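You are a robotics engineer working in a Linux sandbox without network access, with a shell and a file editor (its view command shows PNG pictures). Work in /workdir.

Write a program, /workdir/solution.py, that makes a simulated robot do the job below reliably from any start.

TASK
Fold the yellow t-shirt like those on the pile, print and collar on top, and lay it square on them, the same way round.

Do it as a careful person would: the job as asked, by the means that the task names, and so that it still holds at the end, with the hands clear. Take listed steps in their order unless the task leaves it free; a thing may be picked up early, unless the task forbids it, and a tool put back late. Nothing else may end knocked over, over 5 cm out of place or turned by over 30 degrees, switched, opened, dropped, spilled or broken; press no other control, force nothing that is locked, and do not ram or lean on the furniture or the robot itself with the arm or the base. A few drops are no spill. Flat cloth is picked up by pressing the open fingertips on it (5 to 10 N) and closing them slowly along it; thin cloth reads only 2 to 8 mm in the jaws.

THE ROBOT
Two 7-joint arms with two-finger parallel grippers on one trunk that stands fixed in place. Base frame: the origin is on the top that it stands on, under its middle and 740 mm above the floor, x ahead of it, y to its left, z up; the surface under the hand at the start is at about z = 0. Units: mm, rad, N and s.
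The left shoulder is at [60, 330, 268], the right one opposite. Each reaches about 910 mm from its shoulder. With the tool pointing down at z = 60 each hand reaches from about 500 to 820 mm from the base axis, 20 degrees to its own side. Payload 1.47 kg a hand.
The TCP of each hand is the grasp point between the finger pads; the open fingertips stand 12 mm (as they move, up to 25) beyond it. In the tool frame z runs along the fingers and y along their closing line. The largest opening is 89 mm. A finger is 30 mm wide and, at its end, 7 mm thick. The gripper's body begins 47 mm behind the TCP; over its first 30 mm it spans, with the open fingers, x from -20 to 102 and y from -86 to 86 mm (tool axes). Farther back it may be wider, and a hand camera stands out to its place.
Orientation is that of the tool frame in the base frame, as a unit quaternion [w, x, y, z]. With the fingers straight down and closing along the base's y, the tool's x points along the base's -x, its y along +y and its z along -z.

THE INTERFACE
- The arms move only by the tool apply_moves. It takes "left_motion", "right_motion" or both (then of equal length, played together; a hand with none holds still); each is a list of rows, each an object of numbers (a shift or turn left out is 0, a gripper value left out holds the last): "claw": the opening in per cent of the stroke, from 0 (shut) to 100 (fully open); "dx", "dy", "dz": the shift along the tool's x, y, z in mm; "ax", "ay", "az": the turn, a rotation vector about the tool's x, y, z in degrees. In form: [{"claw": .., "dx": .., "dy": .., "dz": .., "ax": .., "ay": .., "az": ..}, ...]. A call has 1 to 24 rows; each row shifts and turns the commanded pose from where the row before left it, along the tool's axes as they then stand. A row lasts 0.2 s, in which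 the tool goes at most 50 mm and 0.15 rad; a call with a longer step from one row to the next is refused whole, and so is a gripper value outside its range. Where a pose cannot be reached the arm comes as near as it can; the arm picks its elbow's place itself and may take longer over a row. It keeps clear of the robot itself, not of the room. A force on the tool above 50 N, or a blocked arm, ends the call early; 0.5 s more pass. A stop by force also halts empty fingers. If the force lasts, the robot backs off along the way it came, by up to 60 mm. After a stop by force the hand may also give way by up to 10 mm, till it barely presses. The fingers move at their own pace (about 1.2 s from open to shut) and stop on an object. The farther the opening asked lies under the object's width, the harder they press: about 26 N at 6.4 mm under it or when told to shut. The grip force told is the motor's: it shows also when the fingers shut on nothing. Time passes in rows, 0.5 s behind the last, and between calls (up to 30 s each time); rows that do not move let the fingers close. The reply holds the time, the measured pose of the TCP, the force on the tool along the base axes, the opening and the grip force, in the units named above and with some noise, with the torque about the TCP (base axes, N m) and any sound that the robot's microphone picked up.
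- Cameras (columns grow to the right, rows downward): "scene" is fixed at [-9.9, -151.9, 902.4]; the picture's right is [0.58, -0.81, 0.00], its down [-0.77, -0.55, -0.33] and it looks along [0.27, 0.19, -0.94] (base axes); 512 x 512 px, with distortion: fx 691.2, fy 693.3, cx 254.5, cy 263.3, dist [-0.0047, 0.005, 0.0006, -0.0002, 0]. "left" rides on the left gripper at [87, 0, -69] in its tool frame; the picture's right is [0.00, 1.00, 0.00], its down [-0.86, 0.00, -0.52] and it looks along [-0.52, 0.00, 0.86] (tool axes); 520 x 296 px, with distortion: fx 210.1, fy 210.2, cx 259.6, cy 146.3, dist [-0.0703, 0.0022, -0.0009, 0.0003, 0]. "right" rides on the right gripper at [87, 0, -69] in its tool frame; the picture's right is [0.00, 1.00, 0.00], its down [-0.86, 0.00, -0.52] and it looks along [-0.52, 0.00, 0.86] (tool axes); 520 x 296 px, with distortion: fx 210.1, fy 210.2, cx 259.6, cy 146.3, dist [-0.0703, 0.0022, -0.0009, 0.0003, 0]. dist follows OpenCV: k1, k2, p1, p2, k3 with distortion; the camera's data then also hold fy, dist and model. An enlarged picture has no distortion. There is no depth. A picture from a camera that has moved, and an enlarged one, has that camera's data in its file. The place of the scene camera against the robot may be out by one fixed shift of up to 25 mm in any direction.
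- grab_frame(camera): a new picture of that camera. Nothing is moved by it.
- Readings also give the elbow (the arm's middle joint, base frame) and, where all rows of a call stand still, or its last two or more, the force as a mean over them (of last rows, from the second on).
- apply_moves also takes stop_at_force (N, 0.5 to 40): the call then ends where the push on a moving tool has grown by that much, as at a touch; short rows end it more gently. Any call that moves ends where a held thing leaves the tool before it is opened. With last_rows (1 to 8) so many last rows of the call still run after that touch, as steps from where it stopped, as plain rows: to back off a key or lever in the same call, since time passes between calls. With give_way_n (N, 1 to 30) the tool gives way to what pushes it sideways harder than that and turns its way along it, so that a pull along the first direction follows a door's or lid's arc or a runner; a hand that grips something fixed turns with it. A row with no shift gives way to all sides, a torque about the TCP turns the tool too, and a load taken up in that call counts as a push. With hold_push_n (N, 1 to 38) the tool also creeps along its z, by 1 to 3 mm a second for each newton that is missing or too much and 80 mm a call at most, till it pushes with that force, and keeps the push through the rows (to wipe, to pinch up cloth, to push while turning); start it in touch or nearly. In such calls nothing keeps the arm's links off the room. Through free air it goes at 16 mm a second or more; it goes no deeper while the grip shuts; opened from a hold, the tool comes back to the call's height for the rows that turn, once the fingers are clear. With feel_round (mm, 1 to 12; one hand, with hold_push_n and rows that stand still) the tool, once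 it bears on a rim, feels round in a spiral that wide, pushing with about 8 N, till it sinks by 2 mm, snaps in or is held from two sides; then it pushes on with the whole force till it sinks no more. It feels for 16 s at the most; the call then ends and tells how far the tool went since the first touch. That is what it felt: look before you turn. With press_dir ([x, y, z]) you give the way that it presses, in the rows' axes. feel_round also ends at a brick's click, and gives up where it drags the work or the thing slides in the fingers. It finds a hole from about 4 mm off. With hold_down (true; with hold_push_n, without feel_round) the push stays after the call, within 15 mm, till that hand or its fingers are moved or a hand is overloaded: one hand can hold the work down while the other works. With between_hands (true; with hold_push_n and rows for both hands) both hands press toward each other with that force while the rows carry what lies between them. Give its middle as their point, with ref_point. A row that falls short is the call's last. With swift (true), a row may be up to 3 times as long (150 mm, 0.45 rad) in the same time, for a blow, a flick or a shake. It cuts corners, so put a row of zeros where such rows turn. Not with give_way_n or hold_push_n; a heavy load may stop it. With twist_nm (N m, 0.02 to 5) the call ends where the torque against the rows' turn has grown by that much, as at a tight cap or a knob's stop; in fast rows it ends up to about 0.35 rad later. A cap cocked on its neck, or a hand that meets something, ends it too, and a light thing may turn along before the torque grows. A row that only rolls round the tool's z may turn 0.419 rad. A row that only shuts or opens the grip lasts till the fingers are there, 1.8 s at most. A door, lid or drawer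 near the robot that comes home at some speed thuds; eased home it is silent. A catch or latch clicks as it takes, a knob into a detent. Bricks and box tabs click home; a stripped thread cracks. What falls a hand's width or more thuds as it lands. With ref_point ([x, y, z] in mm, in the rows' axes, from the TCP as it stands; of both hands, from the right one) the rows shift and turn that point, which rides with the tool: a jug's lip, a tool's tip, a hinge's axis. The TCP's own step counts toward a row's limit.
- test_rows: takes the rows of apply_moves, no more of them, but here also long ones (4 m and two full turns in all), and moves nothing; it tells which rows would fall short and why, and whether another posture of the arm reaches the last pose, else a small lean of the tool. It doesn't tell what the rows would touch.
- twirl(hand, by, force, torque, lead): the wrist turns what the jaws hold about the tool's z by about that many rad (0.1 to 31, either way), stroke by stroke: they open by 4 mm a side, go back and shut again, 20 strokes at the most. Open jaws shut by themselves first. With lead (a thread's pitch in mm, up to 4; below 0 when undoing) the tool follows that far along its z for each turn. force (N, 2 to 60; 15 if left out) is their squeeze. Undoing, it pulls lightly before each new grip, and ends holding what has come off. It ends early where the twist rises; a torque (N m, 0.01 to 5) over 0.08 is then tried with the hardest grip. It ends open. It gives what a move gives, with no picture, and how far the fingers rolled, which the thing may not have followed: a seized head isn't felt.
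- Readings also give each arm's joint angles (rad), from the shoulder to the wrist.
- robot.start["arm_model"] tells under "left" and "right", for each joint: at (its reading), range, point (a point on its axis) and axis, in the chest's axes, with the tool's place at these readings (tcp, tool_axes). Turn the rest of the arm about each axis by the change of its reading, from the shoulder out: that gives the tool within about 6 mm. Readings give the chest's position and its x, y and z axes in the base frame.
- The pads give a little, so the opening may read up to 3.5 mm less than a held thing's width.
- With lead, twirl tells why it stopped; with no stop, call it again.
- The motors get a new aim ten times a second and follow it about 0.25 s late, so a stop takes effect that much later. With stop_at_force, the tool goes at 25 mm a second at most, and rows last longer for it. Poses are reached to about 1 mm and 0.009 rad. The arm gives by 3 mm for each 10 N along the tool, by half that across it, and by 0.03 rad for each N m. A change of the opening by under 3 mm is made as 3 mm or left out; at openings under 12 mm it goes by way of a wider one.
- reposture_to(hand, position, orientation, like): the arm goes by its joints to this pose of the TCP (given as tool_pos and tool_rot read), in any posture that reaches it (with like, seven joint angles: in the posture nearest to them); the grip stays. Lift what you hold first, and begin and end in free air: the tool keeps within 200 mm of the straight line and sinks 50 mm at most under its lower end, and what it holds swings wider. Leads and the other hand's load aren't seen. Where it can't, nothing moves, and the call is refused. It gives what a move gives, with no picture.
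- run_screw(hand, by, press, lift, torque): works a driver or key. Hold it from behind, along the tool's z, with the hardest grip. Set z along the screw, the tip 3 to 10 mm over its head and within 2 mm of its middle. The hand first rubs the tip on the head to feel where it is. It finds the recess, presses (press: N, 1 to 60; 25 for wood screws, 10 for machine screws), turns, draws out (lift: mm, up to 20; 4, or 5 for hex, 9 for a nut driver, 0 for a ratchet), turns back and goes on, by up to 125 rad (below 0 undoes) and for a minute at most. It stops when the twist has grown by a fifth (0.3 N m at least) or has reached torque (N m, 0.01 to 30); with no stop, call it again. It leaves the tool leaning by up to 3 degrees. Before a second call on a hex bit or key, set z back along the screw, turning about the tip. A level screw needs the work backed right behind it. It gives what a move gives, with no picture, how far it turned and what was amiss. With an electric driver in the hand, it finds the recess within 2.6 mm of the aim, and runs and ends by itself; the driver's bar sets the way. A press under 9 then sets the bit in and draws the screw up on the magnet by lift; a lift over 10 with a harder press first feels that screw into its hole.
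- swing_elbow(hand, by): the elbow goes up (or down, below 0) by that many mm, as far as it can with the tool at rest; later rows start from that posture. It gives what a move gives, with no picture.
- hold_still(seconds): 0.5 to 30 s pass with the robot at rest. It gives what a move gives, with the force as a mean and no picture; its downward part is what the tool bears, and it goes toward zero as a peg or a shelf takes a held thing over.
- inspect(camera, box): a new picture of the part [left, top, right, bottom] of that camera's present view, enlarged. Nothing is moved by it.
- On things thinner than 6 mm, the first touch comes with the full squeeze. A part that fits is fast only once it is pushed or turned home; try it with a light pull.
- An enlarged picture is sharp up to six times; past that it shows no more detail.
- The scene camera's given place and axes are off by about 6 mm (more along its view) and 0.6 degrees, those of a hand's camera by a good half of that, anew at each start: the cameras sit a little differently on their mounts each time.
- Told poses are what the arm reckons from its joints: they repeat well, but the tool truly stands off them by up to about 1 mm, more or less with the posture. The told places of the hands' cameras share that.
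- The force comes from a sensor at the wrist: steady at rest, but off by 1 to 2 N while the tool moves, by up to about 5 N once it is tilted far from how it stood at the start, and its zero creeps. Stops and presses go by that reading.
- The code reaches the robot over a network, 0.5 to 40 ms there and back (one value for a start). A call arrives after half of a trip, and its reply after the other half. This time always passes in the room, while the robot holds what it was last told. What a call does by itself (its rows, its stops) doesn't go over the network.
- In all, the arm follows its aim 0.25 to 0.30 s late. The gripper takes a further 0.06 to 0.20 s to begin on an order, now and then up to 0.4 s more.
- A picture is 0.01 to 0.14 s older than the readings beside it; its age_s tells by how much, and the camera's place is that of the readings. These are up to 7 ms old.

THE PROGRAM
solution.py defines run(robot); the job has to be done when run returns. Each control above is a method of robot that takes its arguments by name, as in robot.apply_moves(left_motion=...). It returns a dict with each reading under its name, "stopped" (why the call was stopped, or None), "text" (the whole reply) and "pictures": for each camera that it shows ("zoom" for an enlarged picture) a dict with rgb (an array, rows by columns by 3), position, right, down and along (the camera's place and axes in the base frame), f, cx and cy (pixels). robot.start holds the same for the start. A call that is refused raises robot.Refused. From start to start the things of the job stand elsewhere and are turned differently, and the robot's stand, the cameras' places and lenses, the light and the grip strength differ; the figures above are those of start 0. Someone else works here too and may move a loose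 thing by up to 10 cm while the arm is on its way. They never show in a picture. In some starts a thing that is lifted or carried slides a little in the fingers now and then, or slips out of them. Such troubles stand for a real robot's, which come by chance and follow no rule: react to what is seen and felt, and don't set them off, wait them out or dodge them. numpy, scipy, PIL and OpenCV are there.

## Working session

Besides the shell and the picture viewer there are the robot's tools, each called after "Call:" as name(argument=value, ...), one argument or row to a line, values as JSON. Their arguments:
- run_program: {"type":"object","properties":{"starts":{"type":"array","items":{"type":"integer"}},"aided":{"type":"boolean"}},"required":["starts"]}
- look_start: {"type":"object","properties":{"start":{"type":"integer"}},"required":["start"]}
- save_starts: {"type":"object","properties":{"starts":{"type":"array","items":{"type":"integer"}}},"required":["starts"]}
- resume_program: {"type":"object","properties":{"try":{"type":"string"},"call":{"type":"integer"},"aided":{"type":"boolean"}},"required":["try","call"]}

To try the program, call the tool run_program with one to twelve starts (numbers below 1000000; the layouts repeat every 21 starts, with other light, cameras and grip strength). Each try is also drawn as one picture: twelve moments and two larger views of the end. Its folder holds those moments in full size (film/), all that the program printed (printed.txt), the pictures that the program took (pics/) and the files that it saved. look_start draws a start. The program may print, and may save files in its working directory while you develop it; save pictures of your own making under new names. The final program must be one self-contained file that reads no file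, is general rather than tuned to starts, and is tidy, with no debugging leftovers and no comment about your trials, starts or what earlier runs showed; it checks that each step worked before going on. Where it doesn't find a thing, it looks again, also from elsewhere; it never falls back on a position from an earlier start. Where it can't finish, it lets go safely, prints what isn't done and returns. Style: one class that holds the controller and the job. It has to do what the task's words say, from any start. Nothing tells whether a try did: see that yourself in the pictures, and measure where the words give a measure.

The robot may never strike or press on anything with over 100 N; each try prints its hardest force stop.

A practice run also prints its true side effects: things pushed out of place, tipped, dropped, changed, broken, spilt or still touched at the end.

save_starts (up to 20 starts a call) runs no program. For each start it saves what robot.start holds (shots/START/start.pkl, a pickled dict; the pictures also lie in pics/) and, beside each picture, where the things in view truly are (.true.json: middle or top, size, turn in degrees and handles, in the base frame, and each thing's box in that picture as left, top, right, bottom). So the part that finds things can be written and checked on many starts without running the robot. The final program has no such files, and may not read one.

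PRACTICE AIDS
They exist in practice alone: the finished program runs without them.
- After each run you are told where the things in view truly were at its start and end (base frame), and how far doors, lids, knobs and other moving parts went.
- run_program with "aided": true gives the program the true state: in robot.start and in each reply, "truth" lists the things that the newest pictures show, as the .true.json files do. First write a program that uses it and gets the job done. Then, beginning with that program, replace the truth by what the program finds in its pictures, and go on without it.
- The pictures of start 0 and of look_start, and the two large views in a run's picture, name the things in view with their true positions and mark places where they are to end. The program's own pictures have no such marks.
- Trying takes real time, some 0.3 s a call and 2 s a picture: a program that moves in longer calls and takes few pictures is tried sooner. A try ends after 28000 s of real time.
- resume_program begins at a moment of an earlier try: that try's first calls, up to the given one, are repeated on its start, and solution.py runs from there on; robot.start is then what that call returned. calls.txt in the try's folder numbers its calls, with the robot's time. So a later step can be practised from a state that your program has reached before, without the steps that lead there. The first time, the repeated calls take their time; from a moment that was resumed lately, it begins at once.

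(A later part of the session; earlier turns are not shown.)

```bash
cd /workdir; cat src/3_plan.py
```

```text
    # ------------------------------------------------------------------ kinematics

    @staticmethod
    def chain(hand, joints):
        """The place and the axes of each link, and the TCP."""
        axes, place = np.eye(3), SHOULDER[hand] + np.zeros(joints.shape[:-1] + (3,))
        places, turns = [], []
        for index, link in enumerate(LINKS):
            axes = axes @ spin(2 - index % 2, joints[..., index])
            places.append(place)
            turns.append(axes)
            place = place + axes @ link
        return places, turns, place

    def balls(self, hand, joints):
        places, turns, _ = self.chain(hand, joints)
        return np.stack([places[link] + turns[link] @ np.array(centre, float)
                         for link, *centre, _ in BALLS], axis=-2).astype(np.float32)

    @staticmethod
    def upright_posture(hand, pose):
        """Joint angles with the elbow straight up, and how far the wrist falls short."""
        tcp, axes = tool_frame(pose)
        along = axes[..., 2]
        hub = tcp - LINKS[6, 2] * along - SHOULDER[hand]
        upper, fore = length(LINKS[2]), length(LINKS[3])
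        upper_kink, fore_kink = np.arctan2(LINKS[2:4, 0], LINKS[2:4, 2])
        forearm, wrist = hub * [1, 1, 0], hub
        for _ in range(5):
            before = wrist
            wrist = hub + LINKS[5, 0] * direction(forearm - along * np.sum(forearm * along, -1)[..., None])
            span = length(wrist)
            swing = np.arctan2(wrist[..., 1], wrist[..., 0])
            bend = np.arccos(np.clip((span ** 2 - upper ** 2 - fore ** 2) / (2 * upper * fore), -1, 1))
            rise = np.arccos(np.clip((upper ** 2 + span ** 2 - fore ** 2) / (2 * upper * span), -1, 1))
            shoulder = np.arctan2(length(wrist[..., :2]), wrist[..., 2]) - rise - upper_kink
            elbow = bend + upper_kink - fore_kink
            frame = spin(2, swing) @ spin(1, shoulder + elbow)
            forearm = frame[..., 2]
        rest = np.swapaxes(frame, -1, -2) @ axes @ FLANGE
        twist = swing - np.radians(pose[..., 3])
        twist = twist + wrap(np.arctan2(rest[..., 2, 1], -rest[..., 2, 0]) - twist, 2 * np.pi)
        joints = np.stack([swing, shoulder, 0 * swing, elbow, np.arctan2(rest[..., 1, 2], rest[..., 0, 2]),
                           np.arccos(np.clip(rest[..., 2, 2], -1, 1)), twist], axis=-1)
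        return joints, np.maximum(span - upper - fore, 0) + length(wrist - before)

    def track(self, hand, joints, poses):
        """The joint angles through which the arm's own controller follows poses."""
        states = []
        for tcp, axes in zip(*tool_frame(poses)):
            for _ in range(2):
                places, turns, now = self.chain(hand, joints)
                miss = axes @ FLANGE @ turns[6].T
                miss = np.r_[(tcp - now) / 300, (miss - miss.T)[[2, 0, 1], [1, 2, 0]] / 2]
                pins = np.array([turn[:, 2 - index % 2] for index, turn in enumerate(turns)])
                rates = np.hstack([np.cross(pins, now - places) / 300, pins])
                step = rates @ np.linalg.solve(rates.T @ rates + 1e-4 * np.eye(6), miss)
                joints = joints + np.clip(step, -0.3, 0.3)
            states.append(joints)
        return np.array(states)

    # -------------------------------------------------------------------- planning

    def strain(self, joints, balls, short, pile, caution=0.0):
        """Zero well inside all limits, about one at a joint's end or at a touch."""
        x, y, z = np.moveaxis(balls, -1, 0)
        gaps = [x - min(REAR_LIMIT, self.far - TABLE_DEPTH) - caution, FRONT_LIMIT - x, z + 8,
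                y - self.ends[0] + SIDE_ROOM, self.ends[1] + SIDE_ROOM - y]
        for *place, radius, height in COLUMNS:
            aside = np.maximum(np.hypot(x - place[0], y - place[1]) - radius, 0)
            gaps.append(np.hypot(aside, np.maximum(z - height, 0)))
            gaps[-1][..., :2] = 1e3
        if pile is not None:
            gaps.append(np.hypot(pile_distance(pile, balls[..., :2]), np.maximum(z - pile.top, 0)) + 8)
        room = excess(1 - (np.min(gaps, axis=0) - RADII) / 25).max(-1)
        own = self.clash(balls[..., WRIST:, :], RADII[WRIST:], balls[..., :2, :], RADII[:2] - 20)
        ends = excess(np.maximum(JOINT_LOW - joints, joints - JOINT_HIGH) / 0.25).sum(-1)
        return room + own + ends + excess(short / 6)

    @staticmethod
    def clash(balls, radii, others, other_radii):
        squares = (np.sum(balls ** 2, -1)[..., None] + np.sum(others ** 2, -1)[..., None, :]
                   - 2 * balls @ np.swapaxes(others, -1, -2))
        gaps = np.sqrt(np.maximum(squares, 0)) - radii[:, None] - other_radii
        return excess(1 - gaps.min(axis=(-1, -2)) / 30)

    def lone_strain(self, hand, poses, pile, caution=0.0):
        """The strain of one arm in poses, while the other one rests."""
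        joints, short = self.upright_posture(hand, poses)
        balls = self.balls(hand, joints)
        return self.strain(joints, balls, short, pile, caution) + self.clash(balls, RADII, self.resting(OTHER[hand]), RADII)

    def resting(self, hand):
        return self.balls(hand, self.upright_posture(hand, self.rest_pose(hand))[0])

    def options(self, hand, route, pile):
        """All orientations at each point of a route, with their costs and the arm's balls."""
        poses, costs = [], []
        for way in route:
            outward = heading(way.tip - SHOULDER[hand])
            yaws = outward + wrap(way.jaws - outward, 15) + YAWS
            angles = np.stack(np.meshgrid(yaws, PITCHES, ROLLS, indexing="ij"), axis=-1)
            pose = np.concatenate([np.broadcast_to(way.tip, angles.shape), angles], axis=-1)
            cost = 12 * way.firm * np.cos(np.radians(angles[..., 0] - way.jaws)) ** 2
            cost += 3 * way.bias * length(tool_frame(pose)[1][..., :2, 2] - way.lean) ** 2
            if way.firm >= 1:
                cost += 1e3 * (angles[..., 2] != 0) + 0.1 * abs(angles[..., 1] / 12) ** 4
            poses.append(pose)
            costs.append(cost)
        poses = np.array(poses)
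        joints, short = self.upright_posture(hand, poses)
        balls = self.balls(hand, joints)
        return poses, np.array(costs) + 10 * self.strain(joints, balls, short, pile, 25.0), balls

    @staticmethod
    def cheapest(poses, costs):
        """The cheapest sequence of orientations: its cost and its indices."""
        def turning(step, axis):
            before, after = (np.moveaxis(poses[k, ..., 3 + axis], axis, 0)[:, 0, 0] for k in (step - 1, step))
            way = length(poses[step, 0, 0, 0, :3] - poses[step - 1, 0, 0, 0, :3])
            return (after[:, None] - before) ** 2 * (0.02, 0.05, 0.05)[axis] / (way + 30)

        totals = [costs[0]]
        for step in range(1, len(poses)):
            total = totals[-1]
            for axis in range(3):
                total = (np.moveaxis(total, axis, -1)[..., None, :] + turning(step, axis)).min(-1)
                total = np.moveaxis(total, -1, axis)
            totals.append(total + costs[step])
        picks = [np.unravel_index(totals[-1].argmin(), totals[-1].shape)]
        for step in range(len(poses) - 1, 0, -1):
            total = totals[step - 1] + sum(np.ix_(*[turning(step, axis)[picks[0][axis]] for axis in range(3)]))
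            picks.insert(0, np.unravel_index(total.argmin(), total.shape))
        return totals[-1].min(), (np.arange(len(poses)), *np.transpose(picks))

    @staticmethod
    def subdivide(paths, pace):
        """Cuts paths of equal length into steps that one row can make."""
        poses = np.array(list(paths.values()))
        parts = [poses[:, :1]]
        for start, end in zip(np.moveaxis(poses[:, :-1], 1, 0), np.moveaxis(poses[:, 1:], 1, 0)):
            change = end - start
            turn = np.hypot(abs(change[:, 3]) + abs(change[:, 5]) * 0.9, change[:, 4]).max()
            turn = max(turn, np.hypot(change[:, 3], abs(change[:, 4]) + abs(change[:, 5])).max())
            count = int(max(length(change[:, :3]).max() / pace, turn / 8.0, 0.01) + 0.999)
            parts.append(start[:, None] + change[:, None] * np.arange(1, count + 1)[:, None] / count)
        return dict(zip(paths, np.concatenate(parts, axis=1)))

    @staticmethod
    def part_way(start, end, share):
        return end._replace(tip=start.tip + share * (end.tip - start.tip), firm=min(start.firm, end.firm),
                            jaws=start.jaws + share * wrap(end.jaws - start.jaws, 180))

    def plan(self, stages, pile):
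        """Chooses the orientations for stages, each a list of points {hand: Way}.

        An arm that has no part in them is taken to rest.
        """
        points, cuts = [], []
        for stage in stages:
            for point in stage:
                last = points[-1] if points else point
                count = int(max(length(point[hand].tip - last[hand].tip) for hand in point) / 125) + 1
                points += [{hand: self.part_way(last[hand], way, step / count) for hand, way in point.items()}
                           for step in range(1, count)] + [point]
            cuts.append(len(points))
        hands = list(points[0])
        options = {hand: self.options(hand, [point[hand] for point in points], pile) for hand in hands}
        taken = {hand: self.resting(hand)[None] for hand in HANDS}
        paths, cost = {}, {}
        for hand in hands * len(hands):
            poses, costs, balls = options[hand]
            costs = costs.copy()
            if OTHER[hand] in paths or len(hands) == 1:
                others = np.broadcast_to(taken[OTHER[hand]], (len(poses), len(BALLS), 3))
                for here, mine, other in zip(costs, balls, others):
                    likely = here < here.min() + 15
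                    here[~likely] += 100
                    here[likely] += 10 * self.clash(mine[likely], RADII, other, RADII)
            cost[hand], picks = self.cheapest(poses, costs)
            paths[hand], taken[hand] = poses[picks], balls[picks]
        strain = 0.0
        for hand, poses in self.subdivide(paths, 50).items():
            joints, short = self.upright_posture(hand, poses)
            taken[hand] = self.balls(hand, joints)
            strain = np.maximum(strain, self.strain(joints, taken[hand], short, pile))
        strain = np.maximum(strain, self.clash(taken["left"], RADII, taken["right"], RADII)).max()
        parts = [{hand: path[start:end] for hand, path in paths.items()} for start, end in zip([0] + cuts, cuts)]
        return Plan(sum(cost.values()) + 10 * strain, strain, parts)

    def best_plan(self, choices, pile):
        """The first easy plan among the choices, else the cheapest bearable one."""
        plans = []
        for stages in choices:
            plans.append(self.plan(stages, pile))
            if plans[-1].strain < 0.2 and plans[-1].cost < 10:
                break
        plans = [plan for plan in plans if plan.strain < BEARABLE]
        if not plans:
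            raise Mishap("the arms cannot reach")
        return min(plans, key=lambda plan: plan.cost).paths

    @staticmethod
    def rest_pose(hand):
        return np.array([400.0, 440.0 * SIDE[hand], 260.0, 0.0, 0.0, 0.0])

    @staticmethod
    def pair(centre, z, line, span, jaws=(90, 90), firm=0.1, lean=(0.0, 0.0), bias=1.0):
        """Both hands on a level line, which heads from the right one to the left one."""
        return {hand: Way(above(centre + SIDE[hand] * span / 2 * unit(line), z), line + turn, firm, lean, bias)
                for hand, turn in zip(HANDS, jaws)}

    def wheel(self, centres, z, lines, span):
        """Both hands going from one centre to another while their line turns."""
        count = int(max(abs(lines[1] - lines[0]) / 30, length(centres[1] - centres[0]) / 125)) + 2
        return [self.pair(centre, z, line, span, firm=0.3)
                for centre, line in zip(np.linspace(*centres, count), np.linspace(*lines, count))]

    @staticmethod
    def approach(spots, z=0.0):
        """The two points of a pinch: a hover and the spots {hand: (place, closing line)}."""
        middle = np.mean([place for place, _ in spots.values()], axis=0)
        hover = {}
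        for hand, (place, jaws) in spots.items():
            reach = place + direction(place - middle) * max(125 - length(place - middle), 0) - SHOULDER[hand][:2]
            over = SHOULDER[hand][:2] + direction(reach) * np.clip(length(reach), 230, 730)
            hover[hand] = Way(above(over, z + 110), jaws, 0.3)
        return [hover, {hand: Way(above(place, z), jaws, 1.0) for hand, (place, jaws) in spots.items()}]

    @staticmethod
    def leaving(point, away=(0.0, 0.0), rise=35.0):
        """The two points by which opened fingers draw up and off the cloth."""
        return [{hand: way._replace(tip=way.tip + above(away, rise)) for hand, way in point.items()},
                {hand: Way(way.tip + above(away, 100), way.jaws, bias=0.3) for hand, way in point.items()}]

    @staticmethod
    def shifted(paths, shifts):
        return {hand: path + np.r_[shifts[hand], 0, 0, 0, 0] for hand, path in paths.items()}
```

```bash
cd /workdir; cat src/4_move.py
```

```text
    # ---------------------------------------------------------------------- moving

    def measured(self, hand, yaw_near=0.0):
        w, *vector = self.now[hand + "_tool_rot"]
        turn = Rotation.from_quat([*vector, w])
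        yaw, pitch, roll = turn.as_euler("ZYX", degrees=True)
        tip = np.array(self.now[hand + "_tool_pos"]) + turn.apply([0, 0, FINGER])
        return np.array([*tip, yaw_near + wrap(yaw - yaw_near), pitch, wrap(roll - 180)])

    def joints(self, hand):
        return np.array(self.now[hand + "_joint angles"]) * SENSE[hand]

    def command(self, name, **arguments):
        try:
            self.now = getattr(self.robot, name)(**arguments)
        except self.robot.Refused as refusal:
            raise Mishap(f"{name} was refused: {refusal}") from refusal

    def play(self, paths, **options):
        """One call of rows, from each path's first pose to its last."""
        motions = {}
        for hand, poses in paths.items():
            tcp, axes = tool_frame(poses)
            back = np.swapaxes(axes[:-1], -1, -2)
            shifts = (back @ np.diff(tcp, axis=0)[..., None])[..., 0]
            turns = Rotation.from_matrix(back @ axes[1:]).as_rotvec(degrees=True)
            motions[hand + "_motion"] = [dict(zip(("dx", "dy", "dz", "ax", "ay", "az"), row))
                                         for row in np.hstack([shifts, turns]).tolist()]
        self.command("apply_moves", **motions, **options)
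        missed = False
        for hand, poses in paths.items():
            reached = self.measured(hand, poses[-1, 3])
            off = length(reached[:3] - poses[-1, :3]) > 20
            self.aim[hand] = reached if off or self.now["stopped"] else poses[-1]
            missed |= off
        if any(self.now[hand + "_opening"] < THINNEST for hand in self.holding):
            raise Mishap("the cloth slipped out")
        if (self.now["stopped"] or missed) and "stop_at_force" not in options:
            raise Mishap(self.now["stopped"] or "a hand fell short")

    def foresee(self, paths):
        """How many of the poses the arms can follow before an elbow is due to be raised, whose, and the strains."""
        joints = {hand: self.joints(hand)[None] for hand in HANDS}
        for hand, poses in paths.items():
            joints[hand] = self.track(hand, self.joints(hand), poses)
        balls = {hand: self.balls(hand, joints[hand]) for hand in HANDS}
        count, bent, strains = min(len(next(iter(paths.values()))) - 1, 24), None, 0.0
        for hand, poses in paths.items():
            upright = self.upright_posture(hand, poses)[0]
            ideal = self.balls(hand, upright)
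            strain, least = (self.strain(state, mine, 0, None) + self.clash(mine, RADII, balls[OTHER[hand]], RADII)
                             for state, mine in ((joints[hand], balls[hand]), (upright, ideal)))
            worse = (strain > least + 0.3) | (abs(joints[hand][:, 2]) > 1.2)
            drifted = length(self.chain(hand, (joints[hand] + upright) / 2)[2] - tool_frame(poses)[0]) > 14
            due = (worse | drifted & (worse.any() | (poses[:, 2] > 150)))[1:count + 1]
            if due.any():
                count, bent = int(due.argmax()), hand
            strains = np.maximum(strains, strain)
        return count, bent, strains

    def raise_elbow(self, hand):
        """Puts a drifted elbow straight up again, if there is room for the swing."""
        swing = self.balls(hand, np.linspace(self.joints(hand), self.upright_posture(hand, self.aim[hand])[0], 8))
        if self.strain(JOINT_MIDDLE, swing, 0, None).max() < 1:
            with suppress(Mishap):
                self.reposture(hand, self.aim[hand])

    def settle(self, seconds):
        """Readies the arms for laying, and lets the hanging cloth come to rest."""
        for hand in HANDS:
            if abs(self.joints(hand)[2]) > 0.3:
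                self.raise_elbow(hand)
        self.command("hold_still", seconds=seconds)

    def glide(self, paths, pace=45.0, **options):
        """Moves the hands together through poses, raising an elbow again where it has drifted."""
        for hand, path in paths.items():
            self.aim[hand] = self.aim[hand] + [0, 0, 0, 360 * round((path[0][3] - self.aim[hand][3]) / 360), 0, 0]
        paths = self.subdivide({hand: np.vstack([self.aim[hand], path]) for hand, path in paths.items()}, pace)
        done, raised = 0, set()
        while done < len(next(iter(paths.values()))) - 1:
            count, bent, strains = self.foresee({hand: path[done:] for hand, path in paths.items()})
            if not count and (bent in raised or abs(self.joints(bent)[2]) < 0.1):
                count, bent = min(len(strains) - 1, 3), None
            if strains[:count + 1].max() > max(TOO_MUCH, strains[0] + 0.05):
                raise Mishap("an arm has no room")
            if not count:
                self.raise_elbow(bent)
                raised.add(bent)
                continue
            self.play({hand: path[done:done + count + 1] for hand, path in paths.items()}, **options)
            if self.now["stopped"]:
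                return
            done, raised = done + count, set()

    def set_claws(self, hands, claw):
        hands = [hand for hand in hands if abs(self.now[hand + "_opening"] - STROKE * claw / 100) > 4]
        if hands:
            self.command("apply_moves", **{hand + "_motion": [{"claw": float(claw)}] for hand in hands})

    def reposture(self, hand, pose):
        """Takes a hand to a pose by its joints, with the elbow straight up."""
        tcp, axes = tool_frame(pose)
        *vector, w = Rotation.from_matrix(axes).as_quat().tolist()
        self.command("reposture_to", hand=hand, position=tcp.tolist(), orientation=[w, *vector],
                     like=(self.upright_posture(hand, pose)[0] * SENSE[hand]).tolist())
        self.aim[hand] = self.measured(hand, pose[3])
        if self.now["stopped"]:
            raise Mishap(self.now["stopped"])

    def travel(self, hand, pose):
        """Takes an empty hand to a pose, by way of its rest or of a freer place if something is in the way."""
        if length(self.aim[hand][:3] - pose[:3]) < 2 and length(wrap(self.aim[hand][3:] - pose[3:])) < 2:
            return
        rest = self.rest_pose(hand)
        way = self.balls(hand, np.linspace(self.joints(hand), self.upright_posture(hand, pose)[0], 12))
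        strain = self.strain(JOINT_MIDDLE, way, 0, self.pile)
        if strain.max() < max(strain[0], strain[-1]) + 0.3 or np.allclose(pose, rest):
            with suppress(Mishap):
                return self.reposture(hand, pose)
        with suppress(Mishap):
            self.reposture(hand, rest)
            return self.reposture(hand, pose)
        freer = np.maximum(self.aim[hand] if np.allclose(pose, rest) else pose, [340, -1e3, 200, -1e3, -1e3, -1e3])
        if np.allclose(pose, rest):
            self.glide({hand: [freer]})
            return self.reposture(hand, pose)
        self.reposture(hand, freer)
        return self.glide({hand: [pose]})

    def rest(self, hands=HANDS):
        for hand in sorted(hands, key=lambda hand: -SIDE[hand] * self.aim[hand][1]):
            self.travel(hand, self.rest_pose(hand))

    def hover(self, paths, claw):
        """Takes the hands to the first poses of their paths; a hand without one rests."""
        order = sorted(paths, key=lambda hand: length(self.aim[hand][:3] - self.rest_pose(hand)[:3]) < 10)
        self.rest([OTHER[order[0]]])
        for hand in order:
            self.travel(hand, paths[hand][0])
        self.set_claws(paths, claw)

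    def pinch(self, paths, claw=45, pinned=None, depth=0.0):
        """Presses the open fingertips on the cloth at the paths' ends and shuts them.

        The finger on the side that pinned points to stays in its place, so that the cloth does too.
        On cloth of some depth the hand tilts, so that the other finger scrapes up the lowest layer.
        """
        self.hover(paths, claw)
        signs = {hand: 0 if pinned is None else np.sign(tool_frame(path[-1])[1][:2, 1] @ pinned)
                 for hand, path in paths.items()}
        slope = depth / 24
        self.glide({hand: path[-1] + np.outer([45, 9 + 2 * depth + 15 * abs(np.sin(np.radians(path[-1, 4])))], UP)
                    - [0, 0, 0, 0, 0, signs[hand] * np.degrees(slope)] for hand, path in paths.items()})
        claws = np.array([claw, claw, 0] if pinned is None else [claw, *np.linspace(claw, 15, 5), 0], float)
        steps = -np.diff(claws, prepend=claw) * STROKE / 100
        rows = list(zip(claws.tolist(), (steps / 2).tolist(), (0.6 * slope * steps * (claws > 20)).tolist()))
        motions = {hand + "_motion": [{"claw": now, "dy": float(sign * dy), "dz": dz} for now, dy, dz in rows]
                   for hand, sign in signs.items()}
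        self.command("apply_moves", **motions, hold_push_n=7.0)
        for hand in paths:
            self.aim[hand] = self.measured(hand, self.aim[hand][3]) - 3.5 * UP
        self.holding = set(paths)
        if any(self.now[hand + "_opening"] < THINNEST for hand in paths):
            self.misses += 1
            self.release()
            raise Miss("the fingers missed the cloth")
        self.misses = 0

    def deeper(self):
        """How much farther into the cloth a pinch is to go after misses."""
        return 6.0 * (self.misses % 4)

    def release(self, retreat=None, claw=40, keep=()):
        """Opens the fingers and draws them off the cloth, straight up if no way is given."""
        hands, self.holding = sorted(self.holding - set(keep)), set(keep)
        self.command("apply_moves", **{hand + "_motion": [{"claw": float(claw)}] * 3 for hand in hands})
        with suppress(Mishap):
            self.glide(retreat or {hand: [self.aim[hand] + 80 * UP] for hand in hands})

    def set_down(self, courses):
        """Lets the shirt hang from one hand, and takes it down by the easiest of some courses."""
        hand = max(self.holding, key=lambda hand: self.now[hand + "_opening"])
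        if len(self.holding) > 1:
            self.release(keep=[hand])
        self.rest([OTHER[hand]])
        start = (np.array([min(390.0, self.far - 130), self.aim[hand][1]]), 520)
        routes = [[{hand: Way(above(*point), bias=0.4)} for point in [start] + course] for course in courses]
        carry, retreat = self.best_plan([[route, self.leaving(route[-1])] for route in routes], self.pile)
        self.glide({hand: [self.aim[hand] + max(200 - self.aim[hand][2], 0) * UP]})
        self.reposture(hand, carry[hand][0])
        self.glide(carry)
        self.release(retreat)
        self.spot, self.stacked = np.mean([place for place, _ in courses[0]], axis=0), False

    def recover(self):
        """Lets go of whatever the hands still hold, low over the free part of the table."""
        tips = np.array([self.aim[hand][:3] for hand in self.holding if self.now[hand + "_opening"] >= THINNEST])
        with suppress(Mishap):
            if len(tips) and (tips[:, 2].max() > 150 or self.stacked):
                self.set_down(self.trails())
        if self.holding:
            self.release()
```

```bash
cd /workdir; cat src/5_see.py
```

```text
    # ---------------------------------------------------------------------- seeing

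    @staticmethod
    def project(picture, points):
        offset = points - np.array(picture["position"])
        depth = np.maximum(offset @ picture["along"], 1.0)
        x, y = offset @ picture["right"] / depth, offset @ picture["down"] / depth
        if "dist" in picture:
            square = np.minimum(x * x + y * y, 3.0)
            gain = 1 + picture["dist"][0] * square + picture["dist"][1] * square ** 2
            x, y = x * gain, y * gain
        return np.stack([picture["cx"] + picture["f"] * x, picture["cy"] + picture.get("fy", picture["f"]) * y], -1)

    def colours(self, view, z):
        """Masks on the table's grid, for things at height z: yellow cloth, blue print, table.

        Of the pictures in a view, a later one counts wherever it shows the place.
        """
        flat = np.zeros(GRID + (3,), np.float32)
        for picture in view:
            pixels = self.project(picture, np.dstack([self.cells, np.full(GRID, z)])).astype(np.float32)
            shown = ((pixels > 1) & (pixels < np.array(picture["rgb"].shape[1::-1]) - 2)).all(-1)
            flat[shown] = cv2.remap(cv2.GaussianBlur(picture["rgb"], (0, 0), 0.7), pixels, None, cv2.INTER_LINEAR)[shown]
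        red, green, blue = np.moveaxis(flat, -1, 0)
        yellow = (green > 1.6 * blue) & (red > 0.9 * green) & (red < 1.7 * green) & (red > 40)
        printed = (blue > 1.25 * green) & (red > 0.72 * green) & (blue > 45)
        table = (green > 1.22 * red) & (blue > 1.1 * red) & (blue < 1.35 * green) & (green > 35)
        x, y = np.moveaxis(self.cells, -1, 0)
        inside = (x < self.far + 20) & (y > self.ends[0] - 20) & (y < self.ends[1] + 20)
        return yellow & inside, ndimage.binary_opening(printed & inside), table

    @staticmethod
    def blobs(mask, least):
        """The connected parts of a mask with at least that area, the largest first."""
        labels, _ = ndimage.label(mask)
        areas = np.bincount(labels.ravel())[1:] * CELL ** 2
        return [labels == index + 1 for index in np.argsort(-areas) if areas[index] >= least]

    @staticmethod
    def solid(yellow, printed):
        mask = ndimage.binary_closing(yellow | printed, iterations=2)
        return ndimage.binary_opening(ndimage.binary_fill_holes(mask), iterations=1)

    def picture(self, hand, box=None):
        """A picture from a hand's camera, or a part of it enlarged, with the camera's calibrated place."""
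        if box is None:
            picture = self.robot.grab_frame(camera=hand)["pictures"][hand]
        else:
            picture = self.robot.inspect(camera=hand, box=box)["pictures"]["zoom"]
        axes = np.array([picture["right"], picture["down"], picture["along"]])
        shift, turn = self.mounts.get(hand, np.zeros((2, 3))) @ axes
        right, down, along = Rotation.from_rotvec(turn).apply(axes)
        return dict(picture, position=picture["position"] + shift, right=right, down=down, along=along)

    def snap(self, hand, target):
        """A view from a hand's camera: its whole picture, and the part round a target enlarged."""
        wide = self.picture(hand)
        size = np.array(wide["rgb"].shape[1::-1])
        corner = np.clip(self.project(wide, target) - 0.3 * size, 0, 0.4 * size)
        return [wide, self.picture(hand, np.r_[corner, corner + 0.6 * size].astype(int).tolist())]

    def viewpoint(self, hand, eye, yaw=0.0, pitch=-12.0):
        """The cost and the pose with which a hand's camera stands at a place, turned about as asked."""
        poses = np.array([[0, 0, 0, turn, pitch - more, 0] for turn in YAWS for more in (0, 6, 12)], float)
        poses[:, :3] = eye - tool_frame(poses)[1] @ EYE
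        costs = 10 * self.lone_strain(hand, poses, self.pile, 15.0)
        costs += abs(poses[:, 3] - yaw) / 30 + (pitch - poses[:, 4]) / 12
        return costs.min(), poses[costs.argmin()]

    def look(self, target, ahead, height):
        """Brings a hand's camera over a target, or somewhat ahead of it. Returns the hand and its view."""
        choices = {hand: self.viewpoint(hand, above(target + [ahead, 0, 0], height)) for hand in HANDS}
        hand = min(HANDS, key=lambda hand: choices[hand][0] - 3 * (hand in self.mounts) - SIDE[hand] * target[1] / 300)
        self.hover({hand: [choices[hand][1]]}, 100)
        return hand, self.snap(hand, target)

    def calibrate(self, hand, mark):
        """Finds how a camera sits on its hand from several sights of a print. Returns the print's height, or None."""
        self.mounts.pop(hand, None)
        outward = heading(mark[:2] - SHOULDER[hand][:2])
        rows, sides = [np.eye(9)[3:] / np.repeat([3.0, 0.005], 3)[:, None]], [np.zeros(6)]
        for aside, z, yaw, pitch in SIGHTS:
            eye = above(mark[:2] + aside * SIDE[hand] * unit(outward + 90), z)
            cost, pose = self.viewpoint(hand, eye, outward / 2 + yaw, pitch)
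            if cost > 9:
                continue
            with suppress(Mishap):
                self.hover({hand: [pose]}, 100)
            view = self.snap(hand, mark)
            seen = self.print_centre(view, mark[2], mark[:2])
            if seen is not None and length(seen - mark[:2]) < 50:
                axes = np.array([view[0]["right"], view[0]["down"], view[0]["along"]])
                ray = above(seen, mark[2]) - view[0]["position"]
                square = np.eye(3) - np.outer(ray, ray) / (ray @ ray)
                rows.append(square @ np.hstack([np.eye(3), -axes.T, np.cross(ray, axes).T]))
                sides.append(square @ view[0]["position"])
        fit, misfit = np.linalg.lstsq(np.vstack(rows), np.concatenate(sides), rcond=None)[:2]
        self.note("calibrated", hand, len(rows) - 1, fit[:6], np.degrees(fit[6:]) * 10, misfit)
        if len(rows) < 4 or misfit.sum() > 150:
            return None
        self.mounts[hand] = fit[3:].reshape(2, 3)
        return fit[2]

    def survey(self):
        """Measures the table with both cameras. Returns where prints and yellow things lie."""
        for hand in sorted(HANDS, key=lambda hand: -SIDE[hand] * self.aim[hand][1]):
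            self.travel(hand, np.array([450.0, 220.0 * SIDE[hand], 460.0, 0.0, -20.0, 0.0]))
        self.set_claws(HANDS, 0)
        views = [[self.picture(hand)] for hand in HANDS]
        table = np.logical_or(*[self.colours(view, 0.0)[2] for view in views])
        table = self.cells[self.blobs(ndimage.binary_opening(table, iterations=3), 0)[0]]
        self.ends = tuple(np.percentile(table[:, 1], [0.1, 99.9]))
        self.far = np.median([table[abs(table[:, 1] - y) < 20, 0].max() for y in np.arange(-300, 301, 50)])
        prints, things = [], []
        for view in views:
            yellow, printed, _ = self.colours(view, 45.0)
            prints += [self.cells[blob] for blob in self.blobs(ndimage.binary_closing(printed, iterations=4), 1200)]
            things += [self.cells[blob] for blob in self.blobs(self.solid(yellow, printed), 9000)]
        return [[points.mean(0) for points in sorted(found, key=len, reverse=True)] for found in (prints, things)]

    def print_centre(self, view, z, near):
        """The middle of the print that lies nearest to a place."""
        printed = ndimage.binary_closing(self.colours(view, z)[1], iterations=3)
        centres = [self.cells[blob].mean(0) for blob in self.blobs(ndimage.binary_fill_holes(printed), 4000)]
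        return min(centres, key=lambda centre: length(centre - near), default=None)

    def fit_pile(self, view, top, mark):
        """The folded shirt whose print has its middle at a mark, or None."""
        mask = self.solid(*self.colours(view, top)[:2]) & (length(self.cells - mark) < 230)
        cores = [self.cells[blob] for blob in self.blobs(ndimage.binary_opening(mask, iterations=8), 20000)]
        if not cores:
            return None
        core = min(cores, key=lambda points: length(points - mark).min())
        centre, size, angle = cv2.minAreaRect(core.astype(np.float32))
        collar = max(angle + np.arange(0, 360, 90), key=lambda turn: unit(turn) @ (centre - mark))
        lie = Lie(np.array(centre), unit(collar))
        points = local(lie, self.cells[mask])
        points = points[(abs(points) < abs(local(lie, core)).max(0) + 14).all(1)]
        low, high = np.percentile(points, [0.1, 99.9], axis=0)
        if len(points) * CELL ** 2 < 0.82 * np.prod(high - low) or not 150 < min(size) < max(size) < 290:
            return None
        middle = (low + high) / 2
        return Pile(placed(lie, *middle), wrap(collar), *(high - low + CELL), top, local(lie, mark) - middle)

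    def measure_pile(self, near, top=None):
        """Looks at the pile from straight above, or returns None. A camera is calibrated at its first sight of it."""
        pile = None
        for _ in range(4):
            hand, view = self.look(above(near, top or 50), 0, 470.0)
            mark = self.print_centre(view, top or 50, near)
            if mark is None:
                return None
            if top is None or (hand not in self.mounts and not self.stacked):
                top = self.calibrate(hand, above(mark, top or 50)) or top
                continue
            pile = self.fit_pile(view, top, mark)
            if pile is None and self.pile and length(mark - near) < 170:
                return self.pile._replace(centre=mark - placed(pile_lie(self.pile), *self.pile.mark) + self.pile.centre)
            if pile is None or length(pile.centre - near) < 70:
                break
            near = pile.centre
        return pile

    def find_pile(self):
        """Finds the pile and the shirt anywhere on the table."""
        for _ in range(2):
            prints, things = self.survey()
            for near in prints[:3] + things[:3]:
                pile = self.measure_pile(near)
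                if pile is not None:
                    self.pile = pile
                    self.spot = next((thing for thing in things if pile_distance(pile, thing) > 60), self.spot)
                    return
        raise Mishap("the pile is not in sight")

    def check_pile(self):
        pile = self.measure_pile(self.pile.centre, self.pile.top)
        if pile is None:
            self.find_pile()
        else:
            self.pile = pile

    def cloth_in(self, view, z=5.0):
        """The loose shirt in a view, or None."""
        yellow, printed, _ = self.colours(view, z)
        eye = np.array(view[0]["position"])
        corners = pile_corners(self.pile, 12)
        corners = np.vstack([corners, eye[:2] + (corners - eye[:2]) * (eye[2] - z) / (eye[2] - self.pile.top)])
        hidden = np.zeros(GRID, np.uint8)
        cv2.fillConvexPoly(hidden, cv2.convexHull(((corners - ORIGIN) / CELL)[:, ::-1].astype(np.int32)), 1)
        found = self.blobs(self.solid(yellow, printed) & (hidden == 0), 12000)
        if not found:
            return None
        contours, _ = cv2.findContours(found[0].astype(np.uint8), cv2.RETR_EXTERNAL, cv2.CHAIN_APPROX_NONE)
        outline = ORIGIN + CELL * max(contours, key=len)[:, 0, ::-1]
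        return Cloth(self.cells[found[0]], outline, self.cells[printed & found[0]])

    def see_shirt(self):
        """Looks at the shirt from above, searching for it if need be, and sees that the pile is in its place."""
        for attempt in range(5):
            over = above([self.middle_line(), np.clip(self.spot[1], -520, 520)], 0)
            view = self.look(over, 90, 590.0)[1]
            expected = placed(pile_lie(self.pile), *self.pile.mark)
            mark = self.print_centre(view, self.pile.top, expected)
            if not attempt and mark is not None and 40 < length(mark - expected) < 130:
                self.check_pile()
            cloth = self.cloth_in(view)
            if cloth is None:
                self.find_pile()
                continue
            self.spot = (cloth.outline.min(0) + cloth.outline.max(0)) / 2
            if abs(self.spot[1] - over[1]) < 130 or attempt > 2:
                return cloth
        raise Mishap("the shirt is not in sight")

    def see_closely(self, place):
        """Looks at a folded shirt from right above a place on it."""
        return self.cloth_in(self.look(above(place, 10), 0, 400.0)[1], 10.0) or self.see_shirt()

    # ---------------------------------------------------------------------- shapes

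    def nip(self, cloth, tip, reach=36.0):
        """Where to pinch a corner of the cloth, and the closing line across it."""
        points = cloth.points[cloth.points[:, 0] < self.far - 8]
        reach += 1.5 * self.deeper()
        distances = length(points - tip)
        place = points[distances < distances.min() + reach].mean(0)
        inward = points[distances < distances.min() + 2 * reach].mean(0) - place
        return place, heading(inward) + 90

    @staticmethod
    def far_ends(cloth):
        """The two points of the outline that lie farthest apart, the left one first."""
        hull = cv2.convexHull(cloth.outline.astype(np.float32))[:, 0].astype(float)
        distances = length(hull[:, None] - hull)
        return sorted(hull[list(np.unravel_index(distances.argmax(), distances.shape))], key=lambda end: -end[1])

    def find_hem(self, cloth):
        """The hem's right and left corner, seen toward the collar, if the hem lies free."""
        corners = cv2.approxPolyDP(cloth.outline.astype(np.float32), 4.0, True)[:, 0].astype(float)
        best, least = None, 0.16
        for right, left in product(corners, repeat=2):
            if not 0.6 < length(left - right) / SHIRT_WIDTH < 1.08:
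                continue
            lie = self.hem_lie([right, left])
            along, aside = local(lie, cloth.points).T
            low, high = self.edges(lie, cloth, 30, 60)
            if along.min() < -20 or not 0.86 < (high - low) / SHIRT_WIDTH < 1.05:
                continue
            if len(cloth.printed) * CELL ** 2 > 2500 and (abs(local(lie, cloth.printed).mean(0) - [265, 0]) > 70).any():
                continue
            inside = (along > -6) & (abs(aside - (low + high) / 2) < (high - low) / 2 + 4 + 0.15 * along)
            stray = np.sum((along < 150) & ~inside) / 150
            unfilled = [max(1 - np.sum(inside & (along > 0) & (along < depth)) * CELL ** 2 / (depth * (high - low)), 0)
                        for depth in (40, 150)]
            misfit = 3 * stray * CELL ** 2 / (high - low) + 0.5 * unfilled[0] + unfilled[1] + np.mean(along < -3)
            if misfit < least:
                best, least = [placed(lie, 0, low), placed(lie, 0, high)], misfit
        return best

    @staticmethod
    def edges(lie, cloth, start, end):
        """The right and the left edge of the cloth between two distances from the hem."""
        along, aside = local(lie, cloth.points).T
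        band = aside[(along >= start) & (along < end)]
        return np.array([band.min(), band.max()]) if len(band) else np.zeros(2)

    @staticmethod
    def top_edge(lie, cloth, asides):
        along, aside = local(lie, cloth.points).T
        return np.array([along[abs(aside - at) < 3].max(initial=-50) for at in asides])

    @staticmethod
    def hem_lie(hem):
        return Lie(np.mean(hem, axis=0), -across(direction(hem[1] - hem[0])))

    def spread_lie(self, cloth, hem):
        """The middle line of a shirt that lies spread from hem to collar, else None."""
        lie = self.hem_lie(hem)
        sides = np.array([self.edges(lie, cloth, start, start + 20) for start in range(20, 200, 20)])
        slope, offset = np.polyfit(np.arange(30, 200, 20), sides.mean(1), 1)
        guess = offset + slope * 300
        top = self.top_edge(lie, cloth, guess + np.arange(-150, 151, 3))
        lopsided = [np.std(top[at:at + 35] - top[at:at - 35:-1]) for at in range(35, 66)]
        neck = guess + 3 * (np.argmin(lopsided) - 15)
        origin = placed(lie, 0, offset)
        lie = Lie(origin, direction(placed(lie, SHIRT_LENGTH, (2 * neck + guess) / 3) - origin))
        top = self.top_edge(lie, cloth, [-115, -55, 55, 115]) / SHIRT_LENGTH
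        halves = np.array([self.edges(lie, cloth, start, start + 20) for start in range(20, 340, 20)]) * [-1, 1]
        if (top > [0.87, 0.95, 0.95, 0.87]).all() and top.max() < 1.06 and halves.min() > 0.41 * SHIRT_WIDTH:
            return lie
        return None
```

```bash
cd /workdir; sed -n 1,330p src/6_job.py
```

```text
    # ------------------------------------------------------------ room on the table

    def pile_side(self, pile=None):
        return 1 if (pile or self.pile).centre[1] > 0 else -1

    def room(self, pile):
        """How far the free part of the table reaches toward the pile's side."""
        return np.min(self.pile_side(pile) * pile_corners(pile)[:, 1]) - 50

    def middle_line(self):
        return min(360.0, self.far - 185)

    def room_needed(self):
        return np.interp(self.middle_line(), [275, 350], [170, 135])

    def work_centre(self):
        """The middle of the place where the shirt is folded."""
        end = min(self.room(self.pile), SHIRT_LENGTH / 2)
        return np.array([self.middle_line(), self.pile_side() * (end - SHIRT_LENGTH / 2)])

    def wide_centre(self, reach):
        """The y about which the shirt may reach that far to either side."""
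        return self.pile_side() * min(self.room(self.pile) - reach, 0)

    # ------------------------------------------------------------------- spreading

    def trails(self):
        """The two courses on which one hand draws the hanging shirt out across the table."""
        side = self.pile_side()
        inner = min(self.room(self.pile) - 20, 320)
        outer = max(inner - 640, -430, side * self.ends[side < 0] + 130)
        line = np.array([[min(390.0, self.far - 130), side * y] for y in np.linspace(inner, outer, 4)])
        return [list(zip(places, (540, 360, 180, 25))) for places in (line, line[::-1])]

    def trail(self, cloth, tip):
        """Lifts the shirt by one corner and draws it out, so that its lowest corner trails."""
        place, jaws = self.nip(cloth, tip)
        choices = []
        for hand in sorted(HANDS, key=lambda hand: length(SHOULDER[hand][:2] - place)):
            for course in sorted(self.trails(), key=lambda course: -SIDE[hand] * course[0][0][1]):
                course = [(place, 130), ((place + course[0][0]) / 2, 400), *course]
                points = [{hand: Way(above(*point), bias=0.4)} for point in course]
                choices.append([self.approach({hand: (place, jaws)}), points, self.leaving(points[-1])])
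        grasp, draw, retreat = self.best_plan(choices, self.pile)
        self.pinch(grasp, 50)
        self.glide(draw)
        end = self.aim[next(iter(draw))][:2]
        self.release(retreat)
        self.spot = end + 230 * direction(next(iter(draw.values()))[-3, :2] - end)
        return end

    def stretch(self, most):
        """Draws the hands apart until the cloth between them is taut. Returns how far each went."""
        before = {hand: self.aim[hand].copy() for hand in HANDS}
        outward = direction((before["left"] - before["right"]) * [1, 1, 0, 0, 0, 0])
        self.glide({hand: [before[hand] + SIDE[hand] * most * outward] for hand in HANDS}, 10, stop_at_force=2.5)
        return length((self.aim["left"] - self.aim["right"])[:2]) / 2 - length((before["left"] - before["right"])[:2]) / 2

    def spread(self, cloth, tips, way, face_up):
        """Lifts the shirt by two corners, pulls it taut and lays it down going away (way 1) or coming back (-1).

        Returns where the hands let go, and whether the print is then due to be up.
        """
        nips = [self.nip(cloth, tip) for tip in tips]
        centre, span = (nips[0][0] + nips[1][0]) / 2, length(nips[0][0] - nips[1][0])
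        outer = min(self.far - (35 if way > 0 else 65), 520.0)
        inner = max(outer - (270 if way > 0 else 295), 245.0 if way > 0 else 200.0)
        start, end = (inner, outer)[::way]
        y, wide = self.wide_centre(245), max(span, 480.0)

        def flips(line):
            return way * across(unit(line)) @ (cloth.points.mean(0) - centre) < 0

        choices = []
        for spots in (dict(zip(HANDS, nips)), dict(zip(HANDS, nips[::-1]))):
            line = 90 + wrap(heading(spots["left"][0] - spots["right"][0]) - 90)
            jaws = [spots[hand][1] - line for hand in HANDS]
            lift, *lay = [self.pair(np.array([x, y]), z, 90, width, jaws, 0.02, bias=0.4) for x, z, width in (
                (350, 380, span - 10), (350, 380, wide), (start, 350, wide), (start, 300, wide),
                (0.4 * start + 0.6 * end, 140, wide), (end, 22, wide))]
            if abs(line - 90) < 112:
                choices.append((face_up != flips(line), [
                    self.approach(spots), [self.pair(centre, 120, line, span - 10, jaws), lift],
                    lay, self.leaving(lay[-1], (10 * way, 0))]))
        choices.sort(key=lambda choice: choice[0])
        grasp, lift, lay, retreat = self.best_plan([stages for _, stages in choices], self.pile)
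        self.pinch(grasp)
        self.glide(lift)
        self.stretch(max(490 - span, 30) / 2)
        slack = (wide - (self.aim["left"][1] - self.aim["right"][1])) / 2 + 3
        shifts = {hand: (0, -SIDE[hand] * slack) for hand in HANDS}
        self.glide(self.shifted(lay, shifts), 38)
        held = [self.aim[hand][:2] for hand in HANDS]
        self.release(self.shifted(retreat, shifts))
        self.spot = np.array([(start + end) / 2, y])
        return held, face_up != flips(heading(grasp["left"][-1] - grasp["right"][-1]))

    def laying(self, cloth, hem, face_up):
        """The ways to lift the shirt by its hem and lay it print down across the table."""
        lie = self.hem_lie(hem)
        asides = np.array([-1, 1]) * (length(hem[1] - hem[0]) / 2 - 24 - self.deeper())
        alongs = np.clip(-self.top_edge(Lie(lie.origin, -lie.axis), cloth, -asides), -15, 25) + 8 + self.deeper()
        places = [placed(lie, *pick) for pick in zip(alongs, asides)]
        centre, span = np.mean(places, axis=0), length(places[1] - places[0]) - 2
        goal = Lie(self.work_centre(), np.array([0.0, self.pile_side()]))
        choices = []
        for order in (1, -1):
            line = 90 + wrap(heading(order * across(lie.axis)) - 90)
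            last = 90 + wrap(heading(order * across(goal.axis)) + 180 * face_up - 90, 359)
            if abs(line - 90) > 115 or abs(line - last) > 130:
                continue
            spots = {hand: (place, line + 90) for hand, place in zip(HANDS, places[::-order])}
            crest = np.clip(centre + 170 * lie.axis, [330, -200], [420, 200])
            lift = [self.pair(centre + 45 * lie.axis, 120, line, span, firm=0.3),
                    self.pair((centre + 45 * lie.axis + crest) / 2, 330, line, span, firm=0.3)]
            turn = self.wheel((crest, placed(goal, SHIRT_LENGTH / 2 + 30, 0)), 455, (line, last), span)
            lay = [self.pair(placed(goal, SHIRT_LENGTH / 2 - back, 0), z, last, span, firm=0.3)
                   for back, z in ((-30, 425), (-10, 390), (175, 225), (305, 90), (370, 35))]
            lay.append(self.pair(placed(goal, 18 - SHIRT_LENGTH / 2, 0), 19, last, span, firm=0.5,
                                 lean=0.3 * goal.axis, bias=3.0))
            choices.append([self.approach(spots), lift + turn[:1], turn[1:], lay, self.leaving(lay[-1], -40 * goal.axis, 0)])
        return choices

    def lay_out(self, cloth, hem, face_up):
        """Lays the shirt out by its hem. Returns False if the arms cannot turn it as needed."""
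        try:
            grasp, lift, turn, lay, retreat = self.best_plan(self.laying(cloth, hem, face_up), self.pile)
        except Mishap:
            return False
        self.pinch(grasp, 40, self.hem_lie(hem).axis)
        self.glide(lift, 40)
        self.glide(turn, 30)
        self.settle(1.5)
        self.glide(lay, 34)
        self.release(retreat, 35)
        self.spot = self.work_centre()
        return True

    @staticmethod
    def next_tips(cloth, held):
        """The corner that trailed when the shirt was last laid down, and the held end farthest from it."""
        normal = across(held[0] - held[1])
        free = cloth.outline[(cloth.outline @ normal * np.sign((cloth.points.mean(0) - held[0]) @ normal)).argmax()]
        end = max(held, key=lambda place: length(place - free))
        return [free, cloth.outline[(cloth.outline @ (end - free)).argmax()]]

    def sleeve_tips(self, cloth, hem):
        """The tips of both sleeves, of a shirt whose hem lies free."""
        points = local(self.hem_lie(hem), cloth.outline)
        return [cloth.outline[(points @ [0.4, 0.92 * side]).argmax()] for side in (-1, 1)]

    def faces_up(self, cloth, hem, guess):
        """Whether the shirt's front is up, as far as that shows; the shoulders may be flopped over the print."""
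        shown = len(cloth.printed) * CELL ** 2
        if not hem:
            return shown > 1500
        lie = self.hem_lie(hem)
        top = self.top_edge(lie, cloth, [0])[0]
        if shown > 40:
            return local(lie, cloth.printed)[:, 0].min() < top - 50
        return guess and top < 0.85 * SHIRT_LENGTH

    def flatten(self):
        """Works on the shirt until it lies spread and print down. Returns the cloth and its lie."""
        trails, spreads, lays, held, face_up = 0, 0, 0, [], False
        for _ in range(SPREAD_MOVES):
            cloth = self.make_room()
            hem = None if trails else self.find_hem(cloth)
            face_up = self.faces_up(cloth, hem, face_up)
            ends = self.far_ends(cloth)
            try:
                if hem:
                    lie = self.spread_lie(cloth, hem)
                    if lie and not face_up and self.lies_ready(lie):
                        return cloth, lie
                    whole = local(self.hem_lie(hem), cloth.points)[:, 0].max() > 0.96 * SHIRT_LENGTH
                    if lays < 1 + whole and self.lay_out(cloth, hem, face_up):
                        spreads, lays, held, face_up = 0, lays + 1, [], False
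                    else:
                        held, face_up = self.spread(cloth, self.sleeve_tips(cloth, hem), -1, face_up)
                        spreads, lays = 2, 0
                elif 0 < spreads < 4:
                    held, face_up = self.spread(cloth, self.next_tips(cloth, held), (-1) ** spreads, face_up)
                    spreads += 1
                elif not spreads and length(ends[0] - ends[1]) > 475 - 35 * trails:
                    held, face_up = self.spread(cloth, ends, 1, face_up)
                    trails, spreads, lays = 0, 1, 0
                else:
                    origin = held[0] if len(held) == 1 else cloth.points.mean(0)
                    held = [self.trail(cloth, cloth.outline[length(cloth.outline - origin).argmax()])]
                    trails, spreads, lays = trails + 1, 0, 0
            except Mishap as mishap:
                self.note(mishap)
                if not isinstance(mishap, Miss) or self.misses > 3:
                    self.recover()
                    trails, spreads, lays, held = 0, 4, 0, []
        raise Mishap("the shirt would not lie flat")

    def lies_ready(self, lie):
        middle = placed(lie, SHIRT_LENGTH / 2, 0)
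        return lie.axis[1] * self.pile_side() > 0.96 and (abs(middle - self.work_centre()) < [35, 60]).all()

    def note(self, *words):
        pass

    # --------------------------------------------------------------------- folding

    def crease_seen(self, hand, lie, side, along):
        """How far off the middle the crease lies beside a hand that holds a flap, or None."""
        yellow, _, table = self.colours([self.picture(hand)], 8.0)
        edge = self.cells[ndimage.binary_opening(yellow) & ndimage.binary_dilation(table, iterations=3)]
        points = local(lie, edge) * [1, side]
        points = points[(abs(points[:, 0] - along) < 35) & (points[:, 1] > 55) & (points[:, 1] < 150)]
        return np.median(points[:, 1]) + 2 if len(points) > 15 else None

    def turning(self, starts, ways, inward, jaws, top=22.0):
        """The stages that pinch a flap at starts {hand: place} and turn it over by ways {hand: distance}."""
        arc = [{hand: Way(above(start + share * ways[hand] * inward, rise * ways[hand] + z), jaws, 0.5,
                          -lean * inward, 3.0) for hand, start in starts.items()}
               for share, rise, z, lean in ((0.15, 0.26, 5, 0.1), (0.5, 0.42, 12, 0.2), (0.87, 0.2, top - 4, 0.3),
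                                            (1, 0, top, 0.3))]
        spots = {hand: (start, jaws) for hand, start in starts.items()}
        return [self.approach(spots), arc, self.leaving(arc[-1], 45 * inward, 0)]

    def flap(self, cloth, lie, side):
        """Where a hand is to pinch each part of one side that is not yet turned over, and its crease."""
        points = local(lie, cloth.outline[cloth.outline[:, 0] < self.far - 4]) * [1, side]
        corner = [0, (self.edges(lie, cloth, 30, 60) * side).max()]
        sleeve = points[points[:, 0] > 220]
        sleeve = sleeve[(sleeve @ [0.4, 0.92]).argmax()]
        return {hand: (self.nip(cloth, placed(lie, along, side * aside), 34)[0], self.pile.width / 2 + wider)
                for hand, (along, aside), wider in zip(HANDS[::-self.pile_side()], (corner, sleeve), (-1, 4))
                if aside > self.pile.width / 2 + 40}

    def fold_side(self, flap, lie, side):
        """Turns one side over onto the back, and draws it on until its crease lies right."""
        inward = -side * across(lie.axis)
        starts = {hand: place - 6 * inward for hand, (place, _) in flap.items()}
        picks = {hand: local(lie, start + 17 * inward) * [1, side] for hand, start in starts.items()}
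        ways = {hand: max(2 * (picks[hand][1] - crease) - SIDE_BEND - 20, 35) + 17 for hand, (_, crease) in flap.items()}
        grasp, turn, retreat = self.best_plan([self.turning(starts, ways, inward, heading(inward))], self.pile)
        self.pinch(grasp, 40, inward)
        self.glide(turn, 25)
        shifts = {}
        for hand, (_, crease) in flap.items():
            seen = self.crease_seen(hand, lie, side, np.clip(picks[hand][0] + 20, 50, 350))
            shifts[hand] = inward * (20 if seen is None else np.clip(2 * (seen - crease), -10, 60))
            self.note("crease", hand, picks[hand], seen, crease)
        self.glide(self.shifted({hand: path[-1:] for hand, path in turn.items()}, shifts), 15)
        self.release(self.shifted(retreat, shifts), 35)

    def tuck(self, lie, along, side, edge, beyond):
        """Turns in a tip that sticks out beyond the strip's edge."""
        inward = -side * across(lie.axis)
        start = placed(lie, along, side * (edge + max(beyond - 10, 11)))
        hands = sorted(HANDS, key=lambda hand: length(SHOULDER[hand][:2] - start))
        choices = [self.turning({hand: start}, {hand: 2 * beyond + 35}, inward, heading(lie.axis)) for hand in hands]
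        grasp, turn, retreat = self.best_plan(choices, self.pile)
        self.pinch(grasp)
        self.glide(turn, 25)
        self.release(retreat, 35)

    def strip_lie(self, cloth, lie):
        """The middle line of the strip, and its edges row by row."""
        for _ in range(2):
            sides = np.array([self.edges(lie, cloth, row - 5, row + 5) for row in ROWS])
            first, second = (np.median(half.mean(1)) for half in np.array_split(sides, 2))
            start, end = (placed(lie, half.mean(), aside) for half, aside in zip(np.array_split(ROWS, 2), (first, second)))
            lie = Lie(start, direction(end - start))
            lie = Lie(placed(lie, np.percentile(local(lie, cloth.points)[:, 0], 1) - 4, 0), lie.axis)
        return lie, np.array([self.edges(lie, cloth, row - 5, row + 5) for row in ROWS]) * [-1, 1]

    def fold_sides(self, cloth, lie):
        """Folds the spread shirt into a strip as wide as the pile. Returns the cloth and its lie."""
        first = 1 if across(lie.axis)[0] > 0 else -1
        for side in (first, -first):
            for _ in range(3):
                flap = self.flap(cloth, lie, side)
                if not flap:
                    break
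                with suppress(Miss):
                    self.fold_side(flap, lie, side)
                cloth = self.see_shirt()
        return self.tidy(cloth, lie)

    def tidy(self, cloth, lie):
        """Turns in what sticks out of the strip, and checks its shape."""
        for attempt in range(4):
            lie, halves = self.strip_lie(cloth, lie)
            self.note("strip", *halves[::3].T.round())
            edge = np.median(halves[len(ROWS) // 2:], axis=0)
            row, column = np.unravel_index((halves - edge).argmax(), halves.shape)
            beyond = halves[row, column] - edge[column]
            if beyond < 10 or attempt == 3:
                break
            with suppress(Miss):
                self.tuck(lie, ROWS[row], 2 * column - 1, edge[column], beyond)
            cloth = self.see_shirt()
        widths = np.percentile(halves.sum(1), [25, 90]) - self.pile.width
        total = local(lie, cloth.points)[:, 0].max()
        self.note("strip widths", widths, "length", total, "neck", self.neck(cloth, lie))
        if widths[0] < -24 or widths[1] > 24 or abs(total - SHIRT_LENGTH) > 25 or abs(self.neck(cloth, lie)) > 20:
            raise Mishap("the sides did not fold evenly")
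        return cloth, lie

    def neck(self, cloth, lie):
        """How far aside the middle between the collar's two corners lies."""
        points = local(lie, cloth.points)
        corners = []
        for side in (-1, 1):
            heights = points @ [1, 0.15 * side] - 100 * (side * points[:, 1] < 10)
            corners.append(points[heights > heights.max() - 4, 1].mean())
        return np.mean(corners)

    def halve(self, cloth, lie):
        """Turns the shoulders over onto the hem."""
        neck = self.neck(cloth, lie)
        low, high = self.edges(lie, cloth, SHIRT_LENGTH - 70, SHIRT_LENGTH - 45)
        asides = neck + np.array([-1, 1]) * np.clip(min(high - neck, neck - low) - 10, 62, 70)
        alongs = self.top_edge(lie, cloth, asides) - 9 - self.deeper()
        starts = [placed(lie, *pick) for pick in zip(alongs, asides)]
        ways = 2 * alongs - alongs.mean() - 24
        self.note("halve", alongs, asides)
        choices = [self.turning(dict(zip(HANDS, starts[::order])), dict(zip(HANDS, ways[::order])),
                                -lie.axis, heading(lie.axis), 24) for order in (1, -1)]
        grasp, turn, retreat = self.best_plan(choices, self.pile)
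        self.pinch(grasp, 36)
        self.glide(turn, 28)
        self.release(retreat, 35)
        self.spot = placed(lie, SHIRT_LENGTH / 4, 0)
```

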